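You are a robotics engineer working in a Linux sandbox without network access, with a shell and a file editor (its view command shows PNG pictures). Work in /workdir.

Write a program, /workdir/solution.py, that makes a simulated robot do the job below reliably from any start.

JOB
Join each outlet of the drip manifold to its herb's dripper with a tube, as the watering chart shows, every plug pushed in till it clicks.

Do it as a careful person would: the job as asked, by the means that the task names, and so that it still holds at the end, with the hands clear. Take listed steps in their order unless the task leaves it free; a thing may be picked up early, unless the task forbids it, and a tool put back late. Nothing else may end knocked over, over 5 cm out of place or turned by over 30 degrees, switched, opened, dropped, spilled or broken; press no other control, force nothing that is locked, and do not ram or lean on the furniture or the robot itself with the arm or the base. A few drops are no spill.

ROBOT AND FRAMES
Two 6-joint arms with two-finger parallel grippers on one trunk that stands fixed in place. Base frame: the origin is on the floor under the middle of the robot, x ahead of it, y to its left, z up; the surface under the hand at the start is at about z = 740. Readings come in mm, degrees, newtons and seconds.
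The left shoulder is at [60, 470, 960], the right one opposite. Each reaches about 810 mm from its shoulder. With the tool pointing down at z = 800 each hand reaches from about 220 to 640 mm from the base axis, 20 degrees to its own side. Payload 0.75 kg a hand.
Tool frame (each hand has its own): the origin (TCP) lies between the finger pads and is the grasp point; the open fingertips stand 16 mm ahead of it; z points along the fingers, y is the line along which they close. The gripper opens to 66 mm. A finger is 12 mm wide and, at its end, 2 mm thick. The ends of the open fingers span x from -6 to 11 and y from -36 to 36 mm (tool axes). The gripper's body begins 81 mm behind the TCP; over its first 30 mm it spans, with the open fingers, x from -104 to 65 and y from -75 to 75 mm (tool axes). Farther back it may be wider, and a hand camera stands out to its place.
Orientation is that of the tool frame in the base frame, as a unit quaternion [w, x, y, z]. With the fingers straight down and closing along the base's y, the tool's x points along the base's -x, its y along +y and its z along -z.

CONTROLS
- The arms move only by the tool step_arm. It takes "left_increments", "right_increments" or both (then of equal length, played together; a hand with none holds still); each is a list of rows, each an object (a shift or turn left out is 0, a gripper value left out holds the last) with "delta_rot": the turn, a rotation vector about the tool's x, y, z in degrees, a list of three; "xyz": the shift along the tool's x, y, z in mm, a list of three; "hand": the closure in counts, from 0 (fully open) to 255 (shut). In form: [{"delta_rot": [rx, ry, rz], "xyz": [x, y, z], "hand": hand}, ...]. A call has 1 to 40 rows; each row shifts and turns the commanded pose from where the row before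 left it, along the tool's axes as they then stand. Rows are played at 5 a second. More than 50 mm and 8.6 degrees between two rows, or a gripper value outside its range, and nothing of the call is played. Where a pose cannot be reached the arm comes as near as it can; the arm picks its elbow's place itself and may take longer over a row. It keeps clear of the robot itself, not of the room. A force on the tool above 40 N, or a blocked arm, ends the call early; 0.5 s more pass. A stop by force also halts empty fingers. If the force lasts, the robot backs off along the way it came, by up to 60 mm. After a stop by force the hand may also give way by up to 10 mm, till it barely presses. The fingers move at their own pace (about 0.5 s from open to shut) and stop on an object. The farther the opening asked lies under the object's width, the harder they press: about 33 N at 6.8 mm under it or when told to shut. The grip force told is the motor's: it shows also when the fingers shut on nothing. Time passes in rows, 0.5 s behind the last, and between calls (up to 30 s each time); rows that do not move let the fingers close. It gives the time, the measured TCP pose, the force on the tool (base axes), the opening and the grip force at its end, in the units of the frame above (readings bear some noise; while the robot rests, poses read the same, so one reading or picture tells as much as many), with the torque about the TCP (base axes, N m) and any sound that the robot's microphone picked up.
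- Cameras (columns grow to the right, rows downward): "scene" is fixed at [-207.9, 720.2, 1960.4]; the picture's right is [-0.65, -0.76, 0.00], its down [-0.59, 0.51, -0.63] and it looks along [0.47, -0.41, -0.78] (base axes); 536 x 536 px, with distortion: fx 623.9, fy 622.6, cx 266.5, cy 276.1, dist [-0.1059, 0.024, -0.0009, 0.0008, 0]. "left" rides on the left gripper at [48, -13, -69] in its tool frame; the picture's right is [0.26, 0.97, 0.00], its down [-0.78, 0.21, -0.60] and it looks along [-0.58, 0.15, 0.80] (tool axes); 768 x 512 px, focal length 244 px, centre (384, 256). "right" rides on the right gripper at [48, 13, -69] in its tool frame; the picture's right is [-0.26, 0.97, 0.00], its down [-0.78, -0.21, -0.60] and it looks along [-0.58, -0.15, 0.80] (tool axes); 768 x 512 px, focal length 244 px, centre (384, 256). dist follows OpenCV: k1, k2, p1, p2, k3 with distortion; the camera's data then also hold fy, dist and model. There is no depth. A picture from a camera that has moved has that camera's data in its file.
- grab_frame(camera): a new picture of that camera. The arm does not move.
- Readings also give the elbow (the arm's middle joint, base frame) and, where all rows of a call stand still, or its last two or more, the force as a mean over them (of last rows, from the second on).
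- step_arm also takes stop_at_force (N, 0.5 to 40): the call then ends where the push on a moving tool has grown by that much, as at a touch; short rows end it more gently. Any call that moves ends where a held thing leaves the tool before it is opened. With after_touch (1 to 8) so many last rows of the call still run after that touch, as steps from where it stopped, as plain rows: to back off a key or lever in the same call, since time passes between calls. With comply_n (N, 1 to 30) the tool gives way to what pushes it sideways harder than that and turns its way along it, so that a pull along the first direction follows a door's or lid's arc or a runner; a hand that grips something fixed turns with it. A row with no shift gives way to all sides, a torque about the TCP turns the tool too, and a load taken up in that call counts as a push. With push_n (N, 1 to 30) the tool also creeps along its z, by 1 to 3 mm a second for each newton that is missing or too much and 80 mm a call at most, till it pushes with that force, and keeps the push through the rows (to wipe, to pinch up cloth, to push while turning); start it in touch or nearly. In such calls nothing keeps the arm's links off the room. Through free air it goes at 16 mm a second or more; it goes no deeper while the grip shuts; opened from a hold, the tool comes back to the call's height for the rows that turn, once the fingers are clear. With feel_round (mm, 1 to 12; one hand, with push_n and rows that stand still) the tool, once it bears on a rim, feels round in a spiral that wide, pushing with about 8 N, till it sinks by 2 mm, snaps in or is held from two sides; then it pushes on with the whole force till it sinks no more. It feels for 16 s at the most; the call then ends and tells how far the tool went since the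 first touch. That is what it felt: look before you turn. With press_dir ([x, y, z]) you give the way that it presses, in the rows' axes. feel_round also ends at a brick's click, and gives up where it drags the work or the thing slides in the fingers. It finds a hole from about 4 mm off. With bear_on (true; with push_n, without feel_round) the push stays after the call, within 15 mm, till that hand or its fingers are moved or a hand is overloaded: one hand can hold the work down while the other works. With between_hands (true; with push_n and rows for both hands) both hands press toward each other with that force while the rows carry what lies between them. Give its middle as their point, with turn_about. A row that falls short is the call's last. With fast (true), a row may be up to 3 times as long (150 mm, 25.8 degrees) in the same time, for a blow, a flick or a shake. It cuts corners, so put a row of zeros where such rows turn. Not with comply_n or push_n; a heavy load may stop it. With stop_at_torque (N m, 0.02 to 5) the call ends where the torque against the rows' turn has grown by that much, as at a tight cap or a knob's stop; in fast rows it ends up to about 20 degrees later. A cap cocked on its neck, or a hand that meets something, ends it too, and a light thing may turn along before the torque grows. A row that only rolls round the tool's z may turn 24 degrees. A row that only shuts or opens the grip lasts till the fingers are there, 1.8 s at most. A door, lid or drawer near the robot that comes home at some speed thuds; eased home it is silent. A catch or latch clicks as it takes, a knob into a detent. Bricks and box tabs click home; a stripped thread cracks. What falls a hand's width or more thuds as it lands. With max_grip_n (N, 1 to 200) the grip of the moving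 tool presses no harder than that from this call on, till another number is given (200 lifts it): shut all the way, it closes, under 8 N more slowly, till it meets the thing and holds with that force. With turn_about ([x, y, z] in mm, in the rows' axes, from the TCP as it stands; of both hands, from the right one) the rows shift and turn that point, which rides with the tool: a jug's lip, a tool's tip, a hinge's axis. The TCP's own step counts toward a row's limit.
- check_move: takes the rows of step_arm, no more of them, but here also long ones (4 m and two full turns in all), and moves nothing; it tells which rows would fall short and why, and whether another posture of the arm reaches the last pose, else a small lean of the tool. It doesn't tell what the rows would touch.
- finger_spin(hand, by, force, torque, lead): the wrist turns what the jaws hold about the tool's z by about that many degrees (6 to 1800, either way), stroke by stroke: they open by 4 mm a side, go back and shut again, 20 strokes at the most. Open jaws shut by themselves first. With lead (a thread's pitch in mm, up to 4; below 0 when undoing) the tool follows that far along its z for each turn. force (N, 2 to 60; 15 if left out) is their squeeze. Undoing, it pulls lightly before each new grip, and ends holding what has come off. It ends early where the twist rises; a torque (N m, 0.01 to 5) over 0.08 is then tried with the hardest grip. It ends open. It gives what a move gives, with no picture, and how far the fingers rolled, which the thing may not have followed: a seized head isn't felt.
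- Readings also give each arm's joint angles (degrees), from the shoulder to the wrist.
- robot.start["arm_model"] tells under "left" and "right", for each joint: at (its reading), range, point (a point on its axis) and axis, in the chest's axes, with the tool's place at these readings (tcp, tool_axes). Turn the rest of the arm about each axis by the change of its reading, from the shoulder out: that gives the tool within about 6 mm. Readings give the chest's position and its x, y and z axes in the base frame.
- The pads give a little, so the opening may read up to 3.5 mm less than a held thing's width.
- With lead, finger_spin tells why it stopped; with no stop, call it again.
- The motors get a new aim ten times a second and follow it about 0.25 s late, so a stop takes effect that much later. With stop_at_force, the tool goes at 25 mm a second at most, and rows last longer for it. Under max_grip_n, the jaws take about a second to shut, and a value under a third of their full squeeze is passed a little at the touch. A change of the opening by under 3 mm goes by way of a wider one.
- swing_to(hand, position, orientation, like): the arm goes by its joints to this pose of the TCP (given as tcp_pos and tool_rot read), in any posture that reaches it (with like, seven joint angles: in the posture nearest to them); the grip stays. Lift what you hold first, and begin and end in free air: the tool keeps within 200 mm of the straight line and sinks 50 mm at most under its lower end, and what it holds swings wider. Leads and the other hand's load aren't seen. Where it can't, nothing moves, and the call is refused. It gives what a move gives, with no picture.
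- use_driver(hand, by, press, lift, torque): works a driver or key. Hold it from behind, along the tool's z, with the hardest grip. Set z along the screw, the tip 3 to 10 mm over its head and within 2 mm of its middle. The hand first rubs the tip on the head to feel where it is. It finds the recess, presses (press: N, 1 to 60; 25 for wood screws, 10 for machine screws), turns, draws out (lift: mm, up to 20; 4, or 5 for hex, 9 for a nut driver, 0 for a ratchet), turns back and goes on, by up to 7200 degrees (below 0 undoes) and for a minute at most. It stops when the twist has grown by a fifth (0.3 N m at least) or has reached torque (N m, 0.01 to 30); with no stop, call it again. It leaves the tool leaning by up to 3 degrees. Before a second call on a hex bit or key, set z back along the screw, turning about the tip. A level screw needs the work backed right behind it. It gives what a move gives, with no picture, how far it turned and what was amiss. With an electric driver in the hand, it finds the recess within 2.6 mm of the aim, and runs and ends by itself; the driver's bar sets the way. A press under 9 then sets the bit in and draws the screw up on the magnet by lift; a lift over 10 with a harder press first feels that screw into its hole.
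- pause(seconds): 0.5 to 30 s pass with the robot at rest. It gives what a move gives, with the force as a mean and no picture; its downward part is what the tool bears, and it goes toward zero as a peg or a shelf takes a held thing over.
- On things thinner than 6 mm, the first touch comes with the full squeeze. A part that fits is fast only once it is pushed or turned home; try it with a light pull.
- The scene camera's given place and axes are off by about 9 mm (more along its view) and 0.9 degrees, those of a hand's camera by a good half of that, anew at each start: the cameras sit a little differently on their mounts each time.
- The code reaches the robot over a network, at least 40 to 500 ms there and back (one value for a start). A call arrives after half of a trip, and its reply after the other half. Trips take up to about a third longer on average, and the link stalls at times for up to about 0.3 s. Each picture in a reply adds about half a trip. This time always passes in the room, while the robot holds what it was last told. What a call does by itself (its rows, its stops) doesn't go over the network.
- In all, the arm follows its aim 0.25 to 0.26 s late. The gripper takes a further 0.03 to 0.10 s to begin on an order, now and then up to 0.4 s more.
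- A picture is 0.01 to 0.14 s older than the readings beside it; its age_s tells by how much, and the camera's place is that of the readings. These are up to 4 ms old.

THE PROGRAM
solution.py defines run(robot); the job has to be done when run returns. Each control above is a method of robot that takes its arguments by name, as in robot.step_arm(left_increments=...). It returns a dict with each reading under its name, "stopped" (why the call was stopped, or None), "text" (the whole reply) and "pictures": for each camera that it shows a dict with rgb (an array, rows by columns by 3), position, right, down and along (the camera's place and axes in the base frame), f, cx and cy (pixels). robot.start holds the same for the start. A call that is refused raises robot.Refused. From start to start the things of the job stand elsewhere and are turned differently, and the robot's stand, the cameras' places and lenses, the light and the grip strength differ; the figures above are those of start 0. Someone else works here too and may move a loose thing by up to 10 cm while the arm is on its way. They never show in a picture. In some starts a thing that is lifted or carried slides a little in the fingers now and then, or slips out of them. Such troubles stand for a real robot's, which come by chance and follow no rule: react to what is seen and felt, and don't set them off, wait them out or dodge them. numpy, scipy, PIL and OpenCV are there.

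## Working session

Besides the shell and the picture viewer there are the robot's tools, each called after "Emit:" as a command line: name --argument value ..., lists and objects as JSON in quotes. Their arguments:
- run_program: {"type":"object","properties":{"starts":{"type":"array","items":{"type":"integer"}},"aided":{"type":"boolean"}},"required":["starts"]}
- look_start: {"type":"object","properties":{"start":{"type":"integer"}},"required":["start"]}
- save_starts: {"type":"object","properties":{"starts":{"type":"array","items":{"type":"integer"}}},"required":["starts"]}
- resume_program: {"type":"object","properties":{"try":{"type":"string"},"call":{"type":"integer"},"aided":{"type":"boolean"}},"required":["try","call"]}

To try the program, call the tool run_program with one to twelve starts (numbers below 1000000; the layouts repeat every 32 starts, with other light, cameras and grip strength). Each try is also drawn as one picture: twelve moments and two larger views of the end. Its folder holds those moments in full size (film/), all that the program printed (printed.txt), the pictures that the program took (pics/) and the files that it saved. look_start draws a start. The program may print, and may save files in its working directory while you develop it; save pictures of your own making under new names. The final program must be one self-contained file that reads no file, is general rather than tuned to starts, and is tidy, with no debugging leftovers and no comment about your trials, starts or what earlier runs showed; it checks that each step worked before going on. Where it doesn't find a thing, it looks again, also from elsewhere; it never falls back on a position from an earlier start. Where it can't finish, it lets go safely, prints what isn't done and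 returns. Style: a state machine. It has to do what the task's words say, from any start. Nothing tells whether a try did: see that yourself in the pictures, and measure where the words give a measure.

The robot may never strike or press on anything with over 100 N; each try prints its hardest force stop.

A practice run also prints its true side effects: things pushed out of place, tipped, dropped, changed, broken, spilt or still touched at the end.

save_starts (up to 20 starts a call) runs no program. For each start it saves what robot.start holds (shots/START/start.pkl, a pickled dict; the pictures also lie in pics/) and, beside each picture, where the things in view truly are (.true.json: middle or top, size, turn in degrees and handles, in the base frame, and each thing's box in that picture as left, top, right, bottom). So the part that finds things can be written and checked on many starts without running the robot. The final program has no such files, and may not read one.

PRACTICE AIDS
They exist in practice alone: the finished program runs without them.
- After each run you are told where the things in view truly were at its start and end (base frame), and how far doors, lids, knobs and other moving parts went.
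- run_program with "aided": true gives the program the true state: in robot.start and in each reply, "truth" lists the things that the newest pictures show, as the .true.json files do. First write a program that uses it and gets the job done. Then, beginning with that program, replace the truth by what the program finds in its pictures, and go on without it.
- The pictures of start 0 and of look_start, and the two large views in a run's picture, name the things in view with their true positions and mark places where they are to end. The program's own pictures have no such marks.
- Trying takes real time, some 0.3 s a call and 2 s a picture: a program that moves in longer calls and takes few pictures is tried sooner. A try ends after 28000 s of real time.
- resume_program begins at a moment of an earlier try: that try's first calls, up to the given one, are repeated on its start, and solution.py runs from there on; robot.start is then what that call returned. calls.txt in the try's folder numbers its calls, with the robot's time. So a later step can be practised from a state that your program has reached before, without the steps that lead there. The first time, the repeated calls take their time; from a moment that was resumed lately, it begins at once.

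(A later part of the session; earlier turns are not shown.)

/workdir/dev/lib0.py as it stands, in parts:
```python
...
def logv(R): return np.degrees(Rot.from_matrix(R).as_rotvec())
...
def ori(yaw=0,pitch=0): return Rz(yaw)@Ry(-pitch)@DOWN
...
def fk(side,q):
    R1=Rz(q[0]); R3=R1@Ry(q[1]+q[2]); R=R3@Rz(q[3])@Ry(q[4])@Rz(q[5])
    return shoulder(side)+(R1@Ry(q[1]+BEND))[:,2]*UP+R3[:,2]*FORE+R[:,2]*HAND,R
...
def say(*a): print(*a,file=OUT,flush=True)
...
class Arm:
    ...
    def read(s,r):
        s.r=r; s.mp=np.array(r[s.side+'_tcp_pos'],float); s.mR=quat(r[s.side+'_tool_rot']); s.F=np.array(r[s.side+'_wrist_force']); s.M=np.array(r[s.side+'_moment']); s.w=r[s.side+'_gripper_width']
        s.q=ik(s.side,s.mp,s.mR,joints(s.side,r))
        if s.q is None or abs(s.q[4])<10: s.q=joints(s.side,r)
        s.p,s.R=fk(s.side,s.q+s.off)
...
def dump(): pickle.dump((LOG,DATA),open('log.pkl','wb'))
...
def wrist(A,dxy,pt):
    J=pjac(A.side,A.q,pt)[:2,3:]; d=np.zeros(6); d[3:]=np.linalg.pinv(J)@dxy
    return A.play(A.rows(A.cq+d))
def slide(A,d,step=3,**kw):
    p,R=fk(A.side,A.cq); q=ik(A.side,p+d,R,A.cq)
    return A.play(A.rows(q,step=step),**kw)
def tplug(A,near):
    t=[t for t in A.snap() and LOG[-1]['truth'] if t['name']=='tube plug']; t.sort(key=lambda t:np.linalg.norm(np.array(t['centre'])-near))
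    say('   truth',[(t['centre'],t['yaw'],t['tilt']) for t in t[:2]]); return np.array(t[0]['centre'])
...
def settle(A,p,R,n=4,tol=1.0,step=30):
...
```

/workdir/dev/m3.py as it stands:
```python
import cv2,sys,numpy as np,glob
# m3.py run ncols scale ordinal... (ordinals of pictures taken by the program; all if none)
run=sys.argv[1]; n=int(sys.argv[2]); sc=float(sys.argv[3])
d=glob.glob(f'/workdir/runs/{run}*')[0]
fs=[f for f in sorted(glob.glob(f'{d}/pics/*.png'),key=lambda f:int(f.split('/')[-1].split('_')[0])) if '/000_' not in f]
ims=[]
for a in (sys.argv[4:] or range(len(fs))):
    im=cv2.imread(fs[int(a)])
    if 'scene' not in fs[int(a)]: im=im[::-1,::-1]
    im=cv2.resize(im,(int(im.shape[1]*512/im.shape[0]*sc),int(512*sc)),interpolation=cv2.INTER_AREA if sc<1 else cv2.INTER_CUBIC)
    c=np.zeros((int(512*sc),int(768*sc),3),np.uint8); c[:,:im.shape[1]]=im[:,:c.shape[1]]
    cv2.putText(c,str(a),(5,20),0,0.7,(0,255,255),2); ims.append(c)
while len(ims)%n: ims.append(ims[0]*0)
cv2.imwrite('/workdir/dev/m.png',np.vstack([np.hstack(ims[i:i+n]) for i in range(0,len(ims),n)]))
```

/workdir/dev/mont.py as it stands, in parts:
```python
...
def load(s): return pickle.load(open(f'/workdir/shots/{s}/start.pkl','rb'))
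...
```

```bash
cd /workdir; d=$(ls -d runs/* | tail -1); cat $d/out.txt | sed 's/lag=[^]]*]//; s/q=\[[^]]*\]//' | grep -v snap| cut -c1-200 | sed ':a;N;$!ba;s/\n    tip/ tip/g'
```

```text
l t=97 p=[432.5 151.5 804.3]  F=[-2.   1.6  2.1] w=18.5  
l t=99 p=[431.3 151.8 808.2]  F=[-0.8 -0.8 -3.4] w=18.5  
l t=100 p=[433.6 150.5 813.2]  F=[ 1.9 -3.4 -3.5] w=18.5  
l t=101 p=[433.8 151.5 814.6]  F=[ 3.3 -2.9 -4. ] w=18.5  
l t=102 p=[433.5 151.6 815.4]  F=[ 4.4 -3.5  0.3] w=12.6  
   truth [([436.0, 153.0, 804.0], -100.0, 1), ([485.0, 125.0, 759.0], -113.0, 30)]
[7.5 1.9 8.9]
l t=103 p=[433.4 151.6 815.5]  F=[ 3.2 -1.8  0.7] w=12.6   tip [-1.1 -0.  -6.7]
l t=104 p=[433.4 151.5 815.5]  F=[ 0.8 -0.2 -0.7] w=12.6   tip [-1.1 -0.1 -6.7]
l t=105 p=[433.5 151.6 815.5]  F=[-0.9  1.1  0.7] w=12.6   tip [-0.9 -0.1 -6.7]
l t=106 p=[433.5 151.6 815.5]  F=[-4.   3.2  4.2] w=12.6   tip [-0.9 -0.1 -6.7]
l t=107 p=[433.6 151.6 815.4]  F=[-6.6  4.7  8.2] w=12.6   tip [-0.8 -0.1 -6.8]
l t=108 p=[433.7 151.5 815.3]  F=[-8.5  6.  10.4] w=12.6   tip [-0.7 -0.1 -6.9]
l t=109 p=[433.9 151.3 813. ]  F=[-5.8  6.2  8.6] w=12.6   tip [-0.5 -0.3 -9.2]
l t=110 p=[433.9 151.4 811.5]  F=[-7.6  6.6 11. ] w=12.6   tip [ -0.4  -0.3 -10.7]
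l t=111 p=[434.1 151.4 811.2]  F=[-9.7  8.2 14.4] w=12.6   tip [ -0.2  -0.3 -10.9]
l t=112 p=[434.5 151.2 810.8]  F=[-12.3  10.7  17.6] w=12.6   tip [  0.2  -0.5 -11.4]
l t=113 p=[434.8 150.9 810.7]  F=[-14.1  10.9  19.8] w=12.6   tip [  0.6  -0.8 -11.5]
l t=114 p=[435.  150.9 810.6]  F=[-16.3  13.3  23.1] w=12.6   tip [  0.9  -0.8 -11.5]
   truth [([437.0, 153.0, 800.0], -101.0, 1), ([486.0, 125.0, 758.0], -112.0, 33)]
l t=115 p=[435.1 151.  810.6]  F=[-14.3   9.9  19.5] w=12.6   tip [  1.   -0.7 -11.5]
l t=116 p=[435.1 151.  810.6]  F=[-9.1  8.2 13.2] w=12.6   tip [  0.9  -0.6 -11.5]
l t=117 p=[435.1 151.  810.7]  F=[-5.   5.9  9.8] w=12.6   tip [  0.8  -0.6 -11.4]
l t=118 p=[435.1 151.  810.9]  F=[-2.   3.7  5.3] w=12.6   tip [  0.8  -0.6 -11.3]
l t=120 p=[435.1 151.  810.9]  F=[1.6 0.6 1.5] w=12.6   tip [  0.7  -0.6 -11.3]
l t=121 p=[435.2 151.  811. ]  F=[ 4.6 -2.   0.5] w=12.6   tip [  0.8  -0.5 -11.1]
l t=122 p=[434.6 151.2 811.2]  F=[ 7.2 -4.1 -0.4] w=12.6   tip [  0.2  -0.4 -11. ]
l t=123 p=[433.8 151.2 811.2]  F=[ 5.9 -6.5 -2.1] w=12.6   tip [ -0.8  -0.3 -11. ]
l t=124 p=[432.9 151.2 811.5]  F=[ 5.2 -5.5 -3.3] w=12.6   tip [ -1.7  -0.3 -10.7]
l t=125 p=[431.  151.8 811.8]  F=[ 5.9 -5.5 -5.6] w=12.6   tip [ -3.6   0.3 -10.4]
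l t=126 p=[430.4 151.7 812.9]  F=[ 4.6 -6.2 -5.6] w=12.6   tip [-4.3  0.2 -9.3]
l t=127 p=[429.6 152.  815.1]  F=[ 2.2 -2.  -3.5] w=12.6   tip [-5.1  0.5 -7.2]
l t=128 p=[431.1 150.5 827.1]  F=[ 1.9 -2.  -3. ] w=12.6  
   >> ['heard: pop'] tip [-3.4 -1.1  4.9]
   truth [([433.0, 152.0, 816.0], -102.0, 3), ([486.0, 123.0, 759.0], -110.0, 28)]
```

```bash
cd /workdir; cat > dev/e1.py <<'E'
def run(robot):
    R=Arm(robot,'right'); L=Arm(robot,'left')
    S=np.array([437,153,789.8]); G=ori(-10,50); pt=np.array([7.5,1.9,8.9])
    for off in [(0,0),(2,0),(3.5,0),(-2,0),(-3.5,0),(0,2),(0,3.5),(0,-5)]:
        T=S+[*off,0]
        say('#### offset',off)
        settle(L,T+[0,0,50]-G@pt,G,n=2)
        settle(L,T+[0,0,27]-G@pt,G,n=1,step=8)
        for i in range(4):
            e=(T-L.p-L.R@pt)[:2]
            if np.linalg.norm(e)<0.6: break
            wrist(L,e,pt)
        say('#    before',L.p+L.R@pt-S-[0,0,21])
        slide(L,[0,0,-10],step=3); say('#    touch',L.p+L.R@pt-S-[0,0,21],L.F)
        slide(L,[0,0,-8],step=3); say('#    push',L.p+L.R@pt-S-[0,0,21],L.F)
        if L.p[2]<818: slide(L,[0,0,-10],step=3); say('#    push',L.p+L.R@pt-S-[0,0,21],L.F)
        c=tplug(L,L.p)
        slide(L,[0,0,55],step=8)
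        c=tplug(L,L.p); pt=pt*0.5+0.5*L.R.T@(c-L.p); say('#    pt',L.R.T@(c-L.p))
    dump()
E
cat dev/lib0.py dev/e1.py > solution.py; tail -1 runs/011_start0/calls.txt
```

```text
121 128.6 s grab_frame
```

Emit:
resume_program --try "011_start0" --call 121 --aided true

```text
start 0: the program ran to its end; ended at 227 s after 88 calls; force stops 0; side effects: dl tube1 b is still touched; picture: runs/012_start0/film.png
truly, at the start (base frame, mm): drip tube middle [558.0, 322.0, 743.0]; tube plug middle [476.0, 317.0, 747.0], turned -117.0 degrees; tube plug middle [459.0, 283.0, 747.0], turned -117.0 degrees; drip tube middle [441.0, 471.0, 743.0]; tube plug middle [332.0, 452.0, 747.0], turned -57.0 degrees; tube plug middle [352.0, 420.0, 747.0], turned -57.0 degrees; drip tube middle [617.0, 572.0, 743.0]; tube plug middle [512.0, 543.0, 747.0], turned -64.0 degrees; tube plug middle [528.0, 509.0, 747.0], turned -64.0 degrees; drip tube middle [470.0, -190.0, 743.0]; tube plug middle [391.0, -111.0, 747.0], turned -124.0 degrees; tube plug middle [362.0, -163.0, 747.0], turned -116.0 degrees; drip tube middle [465.0, -244.0, 745.0]; tube plug middle [357.0, -236.0, 747.0], turned -85.0 degrees; tube plug middle [359.0, -277.0, 747.0], turned -80.0 degrees; drip tube middle [426.0, -341.0, 743.0]
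truly, at the end (base frame, mm): drip tube middle [558.0, 322.0, 743.0]; tube plug middle [476.0, 317.0, 747.0], turned -117.0 degrees; tube plug middle [459.0, 283.0, 747.0], turned -117.0 degrees; drip tube middle [514.0, 115.0, 875.0]; tube plug middle [482.0, 125.0, 758.0], turned -108.0 degrees; tube plug middle [436.0, 145.0, 841.0], turned -101.0 degrees; drip tube middle [617.0, 572.0, 743.0]; tube plug middle [512.0, 543.0, 747.0], turned -64.0 degrees; tube plug middle [528.0, 509.0, 747.0], turned -64.0 degrees; drip tube middle [470.0, -190.0, 743.0]; tube plug middle [391.0, -111.0, 747.0], turned -124.0 degrees; tube plug middle [362.0, -163.0, 747.0], turned -116.0 degrees; drip tube middle [465.0, -244.0, 745.0]; tube plug middle [359.0, -277.0, 747.0], turned -80.0 degrees; drip tube middle [426.0, -341.0, 743.0]; tube plug middle [317.0, -336.0, 747.0], turned -83.0 degrees
```

```bash
cd /workdir; d=$(ls -d runs/* | tail -1); grep -E '^#|>>|truth|stopped' $d/out.txt | sed 's/, (\[4[89].*//' | cut -c1-150 | tr -s ' ' | tr '\n' ' ' | sed 's/####/\n/g'
```

```text
 offset (0, 0) # before [-0.2 -0.1 12.5] # touch [-0.8 -0. 2.2] [ 0.7 -0.3 2.1] # push [-0.5 -0. -2.1] [-3.5 2.2 8.4]  truth [([436.0, 153.0, 809.0], -101.0, 3)  truth [([433.0, 154.0, 851.0], -102.0, 4) # pt [7.7 2. 8. ] 
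 offset (2, 0) # before [ 1.5 -0.5 13. ] # touch [ 1.2 -1.3 2.8] [-2.1 2.6 2.2] # push [ 2.4 -1.7 -1.7] [-2.7 2.6 5.5]  truth [([439.0, 152.0, 809.0], -99.0, 5)  truth [([437.0, 153.0, 852.0], -99.0, 5) # pt [7.2 2.6 7.8] 
 offset (3.5, 0) # before [ 3. 0.4 11.1] # touch [2.4 0.9 2.3] [-0.6 0.6 1.8] # push [ 3.6 0.7 -1.5] [-3.2 3.4 9. ]  truth [([440.0, 154.0, 809.0], -101.0, 4)  truth [([437.0, 155.0, 849.0], -101.0, 5) # pt [6.9 2.2 8. ] 
 offset (-2, 0) # before [-2. 0.3 11.5] # touch [-2.8 0.8 1.1] [-0.1 -0.7 2.3] # push [-2.3 0.8 -2.2] [-9. 5.2 12.4]  truth [([434.0, 154.0, 808.0], -101.0, 5)  truth [([433.0, 155.0, 847.0], -102.0, 8) # pt [7.1 1.6 8.2] 
 offset (-3.5, 0) # before [-3.3 -0.2 13.3] # touch [-3.7 0.5 2. ] [-0.8 0.7 2.1] # push [-3.8 0.8 -5. ] [-7.1 4.6 7.7]  >> ['heard: snap'] # push [ -3.3 0.4 -10.1] [-12.5 7.2 14.7]  truth [([433.0, 154.0, 801.0], -102.0, 9)  truth [([426.0, 154.0, 825.0], -103.0, 11) # pt [7.3 2.4 7.5] 
 offset (0, 2)  >> ['heard: pop'] # before [0.3 3. 3.7] # touch [1.6 1.3 1.6] [-0.4 1.6 2.4] # push [ 2.9 0.8 -1.5] [-3.7 3.2 7.2]  truth [([439.0, 154.0, 809.0], -103.0, 9)  truth [([437.0, 154.0, 850.0], -103.0, 10) # pt [7. 2.3 7. ] 
 offset (0, 3.5) # before [-0.9 2.8 9.4] # touch [-1.9 3.5 -1.1] [-1. 1. 2.5] # push [ 0.9 2.1 -1.4] [-5.4 4. 13. ]  truth [([438.0, 155.0, 809.0], -103.0, 9)  truth [([435.0, 156.0, 847.0], -103.0, 10) # pt [7.1 1.7 7.8] 
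 offset (0, -5) # before [-0.1 -4.7 11.2] # touch [ 0.2 -6.1 2.7] [-0.8 2. 1.7] # push [ 0.3 -5.7 -5.8] [-1.5 1.2 1.9] # push [ 0.7 -7.5 -13.4] [-2.7 2.3 5.2]  truth [([438.0, 146.0, 797.0], -101.0, 10)  truth [([436.0, 145.0, 841.0], -101.0, 10) # pt [7.3 1.9 8.1] 
```

```bash
cd /workdir; python3 - <<'E'
import pickle
for r in ('009','010','011','012'):
    L,D=pickle.load(open(f'runs/{r}_start0/log.pkl','rb'))
    print(r,set(x['text'] for x in L),[k for k in L[-1]['reading'].keys() if not k.startswith(('left','right'))])
E
sed -n '/offset (-3.5/,/offset (0, 2)/p' runs/012_start0/out.txt | cut -c1-140; python3 dev/m3.py 012 4 1 -16 -10 -8 -2; python3 - <<'E'
import cv2,numpy as np
im=cv2.imread('/workdir/dev/m.png'); cv2.imwrite('/workdir/dev/m.png',np.hstack([(255*(cv2.resize(im[225:385,320+768*i:450+768*i],None,fx=3,fy=3,interpolation=cv2.INTER_CUBIC)/255.)**.7).astype(np.uint8) for i in range(4)]))
E
```

```text
009 {'taken'} ['stopped', 'text', 'time', 'chest position', 'chest axes', 'truth', 'pictures', 'arm_model']
010 {'taken'} ['stopped', 'text', 'time', 'chest position', 'chest axes', 'taken', 'truth', 'pictures', 'arm_model']
011 {'taken'} ['stopped', 'text', 'time', 'chest position', 'chest axes', 'heard', 'truth', 'pictures']
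012 {'taken'} ['stopped', 'text', 'time', 'chest position', 'chest axes', 'truth', 'pictures']
#### offset (-3.5, 0)
l t=177 p=[431.9 149.3 857.9] lag=[-0.26, 1.23, 0.07, 0.11, -0.09, -0.31] F=[-0.5  0.3  1.1] w=12.2 q=[ -53.   23.  116.   95.   33. -117.] 
l t=178 p=[432.1 149.6 852.2] lag=[0.35, 1.29, -0.0, -1.1, -0.07, 0.71] F=[ 0.3 -0.6  1.9] w=12.2 q=[ -53.   24.  116.   96.   33. -119.] 
l t=179 p=[432.4 148.7 836.7] lag=[0.32, 1.51, -0.05, 0.15, 0.11, -0.61] F=[-0.2  0.9  2.5] w=12.2 q=[ -53.   26.  117.  100.   33. -124.] 
l t=180 p=[431.9 151.3 834.8] lag=[0.33, 1.39, 0.0, 0.02, -0.0, -0.41] F=[-1.4  0.4  1.6] w=12.2 q=[ -53.   27.  116.   99.   34. -124.] 
#    before [-3.3 -0.2 13.3]
l t=182 p=[431.5 152.1 823.5] lag=[0.39, 1.27, -0.01, 0.32, -0.11, -0.38] F=[-0.8  0.7  2.1] w=12.2 q=[ -53.   28.  116.  101.   34. -127.] 
#    touch [-3.7  0.5  2. ] [-0.8  0.7  2.1]
l t=183 p=[431.4 152.3 816.5] lag=[0.41, 1.43, -0.16, 0.12, -0.18, -0.32] F=[-7.1  4.6  7.7] w=12.6 q=[ -53.   29.  116.  103.   34. -129.] 
#    push [-3.8  0.8 -5. ] [-7.1  4.6  7.7]
l t=184 p=[431.7 152.  811.4] lag=[0.54, 2.05, -0.32, 0.22, -0.48, -0.46] F=[-12.5   7.2  14.7] w=12.6 q=[ -53.   30.  116.  105.   35. -131
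   >> ['heard: snap']
#    push [ -3.3   0.4 -10.1] [-12.5   7.2  14.7]
snap 8 left
   truth [([433.0, 154.0, 801.0], -102.0, 9), ([487.0, 129.0, 755.0], -108.0, 47)]
l t=187 p=[425.  151.7 835.5] lag=[0.88, -1.86, 0.23, 0.52, 0.09, -0.16] F=[  3.2  -7.6 -15.3] w=12.6 q=[ -54.   26.  116.   92.   33. -117.
snap 9 left
   truth [([426.0, 154.0, 825.0], -103.0, 11), ([485.0, 126.0, 758.0], -110.0, 34)]
#    pt [7.3 2.4 7.5]
#### offset (0, 2)
```

View /workdir/dev/m.png

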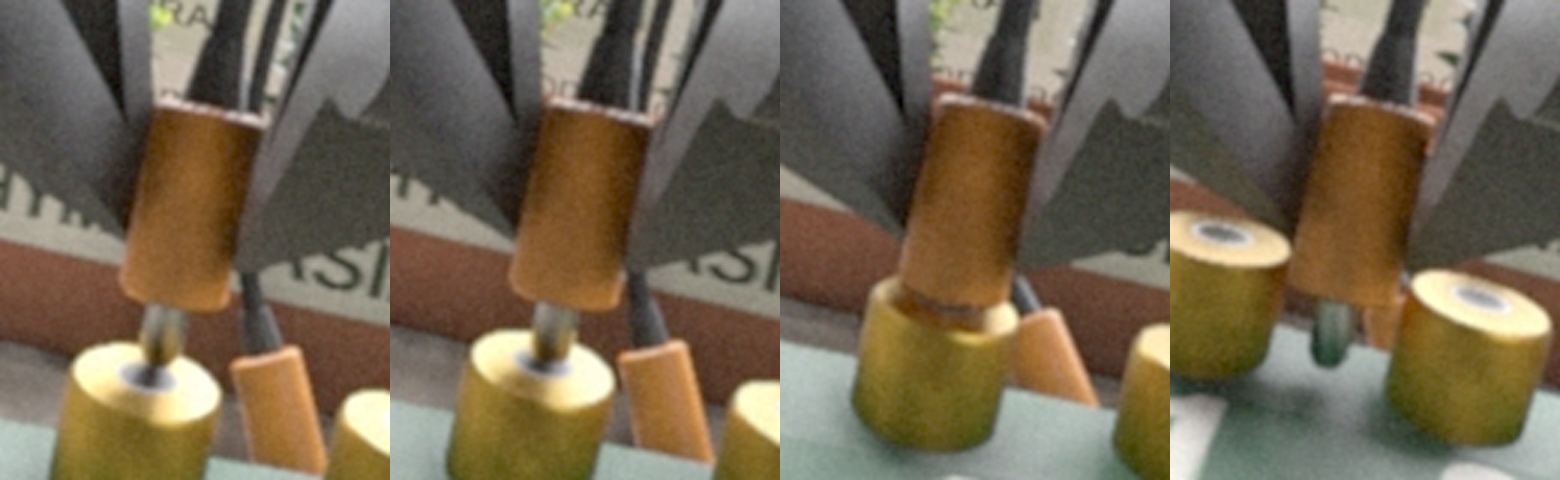

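```bash
cd /workdir; ls runs/012_start0/pics/*.png | xargs -n1 basename | tr '\n' ' '; tail -22 runs/012_start0/out.txt | cut -c1-130; python3 dev/m3.py 012 2 0.8 -4 -2
```

```text
149_left.png 157_left.png 159_left.png 171_left.png 173_left.png 184_left.png 187_left.png 195_left.png 198_left.png 206_left.png 209_left.png 220_left.png 222_left.png 233_left.png 235_left.png 245_left.png 247_left.png snap 13 left
   truth [([435.0, 156.0, 847.0], -103.0, 10), ([484.0, 124.0, 758.0], -110.0, 32)]
#    pt [7.1 1.7 7.8]
#### offset (0, -5)
l t=215 p=[434.8 144.2 857. ] lag=[-0.32, 1.34, -0.61, -0.13, 0.3, -0.33] F=[-1.5  2.3  1.9] w=12.6 q=[ -53.   24.  115.   94.   3
l t=216 p=[435.8 145.5 851. ] lag=[-0.35, 1.36, -0.64, -0.85, 0.32, 0.03] F=[-1.3  2.6  2.1] w=12.6 q=[ -53.   25.  115.   94.   3
l t=217 p=[437.4 142.6 836.2] lag=[-0.28, 1.21, -0.22, 0.73, -0.11, -1.06] F=[-1.4  2.5  1.8] w=12.6 q=[ -53.   28.  115.   99.   
l t=218 p=[436.1 144.6 833.9] lag=[-0.26, 1.15, -0.21, -0.39, -0.06, -0.36] F=[-1.8  2.5  2.2] w=12.6 q=[ -53.   28.  115.   97.  
l t=219 p=[435.6 146.9 832.5] lag=[-0.2, 1.05, -0.09, 0.16, -0.29, -0.39] F=[-2.1  2.7  2. ] w=12.6 q=[ -53.   28.  114.   95.   3
#    before [-0.1 -4.7 11.2]
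l t=221 p=[435.9 145.5 823.9] lag=[-0.21, 1.2, -0.09, -0.42, -0.04, -0.18] F=[-0.8  2.   1.7] w=12.6 q=[ -53.   29.  114.   98.   
#    touch [ 0.2 -6.1  2.7] [-0.8  2.   1.7]
l t=222 p=[436.  145.9 815.5] lag=[-0.23, 1.16, -0.11, -0.38, -0.06, -0.08] F=[-1.5  1.2  1.9] w=12.6 q=[ -53.   30.  114.  100.  
#    push [ 0.3 -5.7 -5.8] [-1.5  1.2  1.9]
l t=224 p=[436.3 144.1 807.9] lag=[-0.04, 1.3, 0.03, -0.48, -0.29, -0.12] F=[-2.7  2.3  5.2] w=12.6 q=[ -53.   32.  114.  102.   3
#    push [  0.7  -7.5 -13.4] [-2.7  2.3  5.2]
snap 14 left
   truth [([438.0, 146.0, 797.0], -101.0, 10), ([483.0, 128.0, 757.0], -109.0, 41)]
l t=226 p=[434.5 143.7 851.9] lag=[0.02, -0.19, 0.27, -0.7, -0.14, 0.64] F=[ 1.7 -2.5 -3.4] w=12.6 q=[ -53.   25.  114.   90.   34
snap 15 left
   truth [([436.0, 145.0, 841.0], -101.0, 10), ([482.0, 125.0, 758.0], -108.0, 33)]
#    pt [7.3 1.9 8.1]
```

View /workdir/dev/m.png

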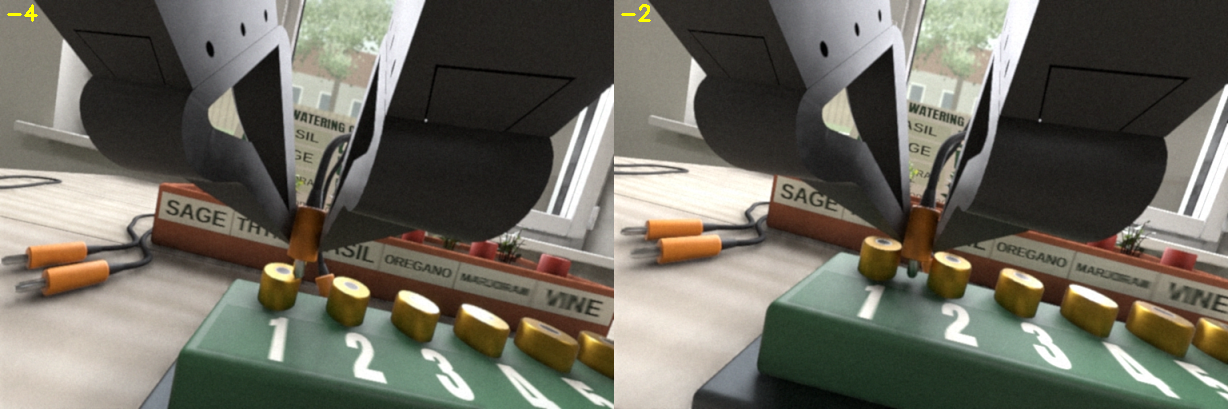

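```bash
cd /workdir; cat > dev/e.py <<'E'
exec(open('dev/lib0.py').read())
np.set_printoptions(precision=2)
def jac(side,q):
    p,R=fk(side,q); J=[]
    for j in range(6):
        d=np.zeros(6); d[j]=0.01; p2,R2=fk(side,q+d); J.append(np.r_[(p2-p)/1000,np.radians(logv(R2@R.T))]/np.radians(0.01))
    return np.array(J).T
names=set()
for r,sl in (('009',slice(2,17)),('010',slice(0,15)),('011',slice(0,30)),('012',slice(0,99))):
    LOG,D=pickle.load(open(f'/workdir/runs/{r}_start0/log.pkl','rb')); D=D[sl]
    for l in LOG: names|={t['name'] for t in l['truth']}
    lag=np.array([d[1]-d[2] for d in D]); tau=np.array([jac(d[0],d[2]).T@np.r_[d[3],d[4]] for d in D])
    for j in range(6):
        A=np.c_[tau[:,j],np.ones(len(D))]; c=np.linalg.lstsq(A,lag[:,j],rcond=None)[0]
        print(r,j,'deg/Nm, offset',c,'res',np.std(A@c-lag[:,j]).round(2),'tau range',tau[:,j].min().round(2),tau[:,j].max().round(2))
    if r=='011':
        for d,t,l in list(zip(D,tau,lag))[6:30:2]: print(d[3],d[4],t,l)
print(names,len(LOG[0]['truth']))
E
python3 dev/e.py | grep -v '^010'
```

```text
009 0 deg/Nm, offset [-0.37 -0.12] res 0.18 tau range -0.57 0.5
009 1 deg/Nm, offset [-0.23 -0.25] res 0.11 tau range -9.6 0.21
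009 2 deg/Nm, offset [-0.36  0.68] res 0.14 tau range -0.69 1.61
009 3 deg/Nm, offset [-1.1  -0.47] res 0.27 tau range -0.51 0.16
009 4 deg/Nm, offset [-0.53  0.37] res 0.12 tau range -0.01 2.97
009 5 deg/Nm, offset [-3.17  0.32] res 0.26 tau range -0.03 0.25
011 0 deg/Nm, offset [-0.14 -0.29] res 0.16 tau range -0.82 0.83
011 1 deg/Nm, offset [-0.36 -1.48] res 0.55 tau range -7.83 1.58
011 2 deg/Nm, offset [-0.17  0.11] res 0.12 tau range -2.9 1.55
011 3 deg/Nm, offset [-0.82  0.31] res 0.39 tau range -0.5 0.7
011 4 deg/Nm, offset [-0.41  0.38] res 0.19 tau range -0.78 2.45
011 5 deg/Nm, offset [-5.06 -0.3 ] res 0.36 tau range -0.1 0.19
[ 0.8 -0.2 -0.7] [0.06 0.04 0.04] [ 0.22  0.32  0.03 -0.03 -0.01  0.02] [-0.47 -0.78  0.18  0.72  0.61 -0.96]
[-4.   3.2  4.2] [ 0.11  0.25 -0.01] [-0.08 -1.09  0.89 -0.23  0.25  0.06] [-0.44 -0.21  0.02  0.91  0.55 -0.93]
[-8.5  6.  10.4] [0.25 0.33 0.02] [-0.43 -3.23  1.14 -0.26  0.82  0.14] [-0.31  0.25 -0.1   1.03  0.2  -1.06]
[-7.6  6.6 11. ] [0.13 0.22 0.05] [ 0.11 -3.66  0.83 -0.29  1.13  0.04] [-0.32  0.23 -0.12  0.66  0.16 -0.95]
[-12.3  10.7  17.6] [0.23 0.27 0.07] [ 0.18 -5.86  1.37 -0.44  1.89  0.11] [-0.21  0.55 -0.17  0.64 -0.24 -0.96]
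[-16.3  13.3  23.1] [0.27 0.3  0.09] [-0.09 -7.83  1.55 -0.5   2.45  0.13] [-0.15  0.98 -0.3   0.51 -0.54 -0.87]
[-9.1  8.2 13.2] [ 0.14 -0.01  0.09] [ 0.28 -4.54  0.9  -0.3   1.66  0.06] [-0.15  0.01 -0.05 -0.05 -0.75 -0.21]
[-2.   3.7  5.3] [ 0.02 -0.16  0.07] [ 0.83 -2.04 -0.01 -0.09  1.02 -0.  ] [-0.34 -0.71  0.24 -0.07 -0.22 -0.28]
[ 4.6 -2.   0.5] [-0.09 -0.26  0.  ] [ 0.71 -1.1  -1.99  0.43  0.55 -0.04] [-0.48 -1.5   0.47 -0.39  0.09 -0.01]
[ 5.9 -6.5 -2.1] [-0.07 -0.21  0.03] [-0.54 -0.43 -2.85  0.7  -0.17 -0.05] [-0.48 -2.14  0.57 -0.08  0.45  0.04]
[ 5.9 -5.5 -5.6] [-0.07 -0.14  0.02] [-0.16  1.41 -1.54  0.37 -0.54 -0.05] [-0.31 -2.63  0.35  0.02  0.57  0.18]
[ 2.2 -2.  -3.5] [-0.01 -0.06  0.01] [-0.04  1.22 -0.15  0.05 -0.35 -0.01] [-0.24 -2.83  0.22  0.24  0.71  0.1 ]
012 0 deg/Nm, offset [-0.52  0.01] res 0.28 tau range -1.76 0.81
012 1 deg/Nm, offset [-0.36  0.88] res 0.36 tau range -5.23 7.14
012 2 deg/Nm, offset [-0.31  0.  ] res 0.25 tau range -1.15 3.4
012 3 deg/Nm, offset [-0.83 -0.19] res 0.5 tau range -0.68 0.29
012 4 deg/Nm, offset [-0.19 -0.05] res 0.25 tau range -2.09 1.21
012 5 deg/Nm, offset [-4.19 -0.09] res 0.49 tau range -0.08 0.13
{'drip tube', 'tube plug'} 16
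```

```bash
cd /workdir; ls; ls dev runs; cat dev/lib0.py
```

```text
dev
pics
runs
shots
solution.py
start0
dev:
ba0.py
ba1.py
e.py
e1.py
err.py
lib0.py
m.png
m1.png
m2.py
m3.py
mont.py
views0.pkl
views1.pkl

runs:
002_start1
004_start0
005_start0
006_start0
007_start0
008_start0
009_start0
010_start0
011_start0
012_start0
import numpy as np, cv2, time, pickle
from scipy.spatial.transform import Rotation as Rot
from scipy.optimize import least_squares
np.set_printoptions(precision=1,suppress=True,linewidth=200)
def unit(v): v=np.asarray(v,float); return v/np.linalg.norm(v)
def rotv(v): return cv2.Rodrigues(np.radians(np.asarray(v,float)))[0]
def logv(R): return np.degrees(Rot.from_matrix(R).as_rotvec())
def quat(q): return Rot.from_quat([q[1],q[2],q[3],q[0]]).as_matrix()
def Rz(a): return rotv([0,0,a])
def Ry(a): return rotv([0,a,0])
DOWN=np.diag([-1.,1,-1])
def ori(yaw=0,pitch=0): return Rz(yaw)@Ry(-pitch)@DOWN
UP,BEND,FORE,HAND=305.9,11.31,300.,199.8
LIM=np.array([[-175,175],[-104,70],[2,178],[-175,175],[-105,126],[-175,175.]])
def shoulder(side): return np.array([60,470. if side=='left' else -470.,960])
def fk(side,q):
    R1=Rz(q[0]); R3=R1@Ry(q[1]+q[2]); R=R3@Rz(q[3])@Ry(q[4])@Rz(q[5])
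    return shoulder(side)+(R1@Ry(q[1]+BEND))[:,2]*UP+R3[:,2]*FORE+R[:,2]*HAND,R
def ik(side,p,R,near=None):
    w=p-R[:,2]*HAND-shoulder(side); d=np.linalg.norm(w)
    if d>UP+FORE-1: return None
    q0=np.degrees(np.arctan2(w[1],w[0])); el=np.degrees(np.arctan2(np.hypot(*w[:2]),w[2]))
    a=np.degrees(np.arccos((UP**2+d*d-FORE**2)/(2*UP*d))); b=np.degrees(np.arccos((FORE**2+d*d-UP**2)/(2*FORE*d)))
    q1=el-a-BEND; q2=el+b-q1
    M=(Rz(q0)@Ry(q1+q2)).T@R
    q4=np.degrees(np.arccos(np.clip(M[2,2],-1,1))); q3=np.degrees(np.arctan2(M[1,2],M[0,2])); q5=np.degrees(np.arctan2(M[2,1],-M[2,0]))
    a=np.array([q0,q1,q2,q3,q4,q5]); b=np.array([q0,q1,q2,q3%360-180,-q4,q5%360-180])
    if near is not None and abs(b[3]-near[3])<abs(a[3]-near[3]): return b
    return a
def joints(side,r):
    q=np.delete(np.array(r[side+'_joint angles'],float),2)
    return q*[-1,1,1,-1,1,-1] if side=='left' else q
def camR(p): return np.array([p['right'],p['down'],p['along']]).T

OUT=open('out.txt','w') if __name__!='__main__' else None
def say(*a): print(*a,file=OUT,flush=True)
OFF={'left':np.array([0.12,-0.44,0.39,-2.04,-1.84,-6.41]),'right':np.array([0,0.1,-0.3,-2.3,0.55,0.05])}
class Arm:
    def __init__(s,robot,side):
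        s.robot,s.side=robot,side; s.off=OFF[side]; s.read(robot.start); s.cq=s.q.copy()
    def read(s,r):
        s.r=r; s.mp=np.array(r[s.side+'_tcp_pos'],float); s.mR=quat(r[s.side+'_tool_rot']); s.F=np.array(r[s.side+'_wrist_force']); s.M=np.array(r[s.side+'_moment']); s.w=r[s.side+'_gripper_width']
        s.q=ik(s.side,s.mp,s.mR,joints(s.side,r))
        if s.q is None or abs(s.q[4])<10: s.q=joints(s.side,r)
        s.p,s.R=fk(s.side,s.q+s.off)
    def rows(s,q,step=30,turn=7,hand=None):
        n=1
        while True:
            P=[fk(s.side,s.cq+(q-s.cq)*i/n) for i in range(n+1)]
            out=[{'xyz':(a[1].T@(b[0]-a[0])).tolist(),'delta_rot':logv(a[1].T@b[1]).tolist()} for a,b in zip(P,P[1:])]
            k=max(max(np.linalg.norm(o['xyz'])/step,np.linalg.norm(o['delta_rot'])/turn) for o in out); k=max(k,np.abs(q-s.cq).max()/n/9)
            if k<=1: break
            n=max(n+1,int(n*k))
        if hand is not None:
            for o in out: o['hand']=hand
        s.cq=q.copy(); return out
    def play(s,rows,**kw):
        for i in range(0,len(rows),40):
            r=s.robot.step_arm(**{s.side+'_increments':rows[i:i+40]},**kw); s.read(r)
        DATA.append((s.side,s.cq.copy(),s.q.copy(),s.F,s.M,r.get(s.side+'_mean force'),joints(s.side,r)))
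        say(f"{s.side[0]} t={r['time']:.0f} p={s.p} lag={(s.cq-s.q).round(2).tolist()} F={s.F} w={s.w} q={s.q.round(0)} {r['stopped'] or ''}")
        extra=[l for l in r['text'].split('\n') if not l.startswith(('time','left_','right_','chest','left joints','right joints'))]
        extra=[e for e in extra if e!=r['stopped']]
        if extra: say('   >>',extra)
        if r['stopped']: s.cq=s.q.copy()
        return r
    def solve(s,p,R):
        q=ik(s.side,np.array(p,float),R,s.cq*0.5)
        assert q is not None and (q>LIM[:,0]).all() and (q<LIM[:,1]).all(),(p,q)
        return q-s.off
    def go(s,p,R,step=30,turn=7,hand=None,**kw):
        return s.play(s.rows(s.solve(p,R),step,turn,hand),**kw)
    def fine(s,p,R,n=4):
        q=s.solve(p,R)
        for i in range(n):
            s.play(s.rows(s.cq+(q-s.q)))
    def grip(s,h,**kw): return s.play([{'hand':h}],**kw)
    def snap(s,cam=None):
        r=s.robot.grab_frame(camera=cam or s.side); r['reading']=s.r; LOG.append(r); say('snap',len(LOG)-1,cam or s.side); return r['pictures'][cam or s.side]
    def plugs(s,near):
        t=[t for t in LOG[-1]['truth'] if t['name']=='tube plug']; t.sort(key=lambda t:np.linalg.norm(np.array(t['centre'])-near))
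        say('   truth',[(t['centre'],t['yaw'],t['tilt']) for t in t[:2]])
LOG=[]; DATA=[]
def dump(): pickle.dump((LOG,DATA),open('log.pkl','wb'))
def pjac(side,q,pt):
    f=lambda q:(lambda p,R:p+R@pt)(*fk(side,q))
    return np.array([(f(q+0.01*e)-f(q))/0.01 for e in np.eye(6)]).T
def wrist(A,dxy,pt):
    J=pjac(A.side,A.q,pt)[:2,3:]; d=np.zeros(6); d[3:]=np.linalg.pinv(J)@dxy
    return A.play(A.rows(A.cq+d))
def slide(A,d,step=3,**kw):
    p,R=fk(A.side,A.cq); q=ik(A.side,p+d,R,A.cq)
    return A.play(A.rows(q,step=step),**kw)
def tplug(A,near):
    t=[t for t in A.snap() and LOG[-1]['truth'] if t['name']=='tube plug']; t.sort(key=lambda t:np.linalg.norm(np.array(t['centre'])-near))
    say('   truth',[(t['centre'],t['yaw'],t['tilt']) for t in t[:2]]); return np.array(t[0]['centre'])
DB=np.array([.35,.62,.42,.15,.12,.15]); SAG=np.array([0,-.3,0,-.3,-.3,0])
def settle(A,p,R,n=4,tol=1.0,step=30):
    q=A.solve(p,R); last=np.zeros(6)
    for i in range(n):
        e=q-A.q; big=np.abs(e)>0.08; s=np.sign(e)*big
        cq=np.where(~big,A.cq,np.where(s==last,A.cq+e,np.where(last!=0,A.cq+e+1.6*s*DB,q+s*DB+SAG)))
        last=np.where(big,s,last)
        A.play(A.rows(cq,step=step))
        if np.linalg.norm(A.p-p)<tol: break
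```

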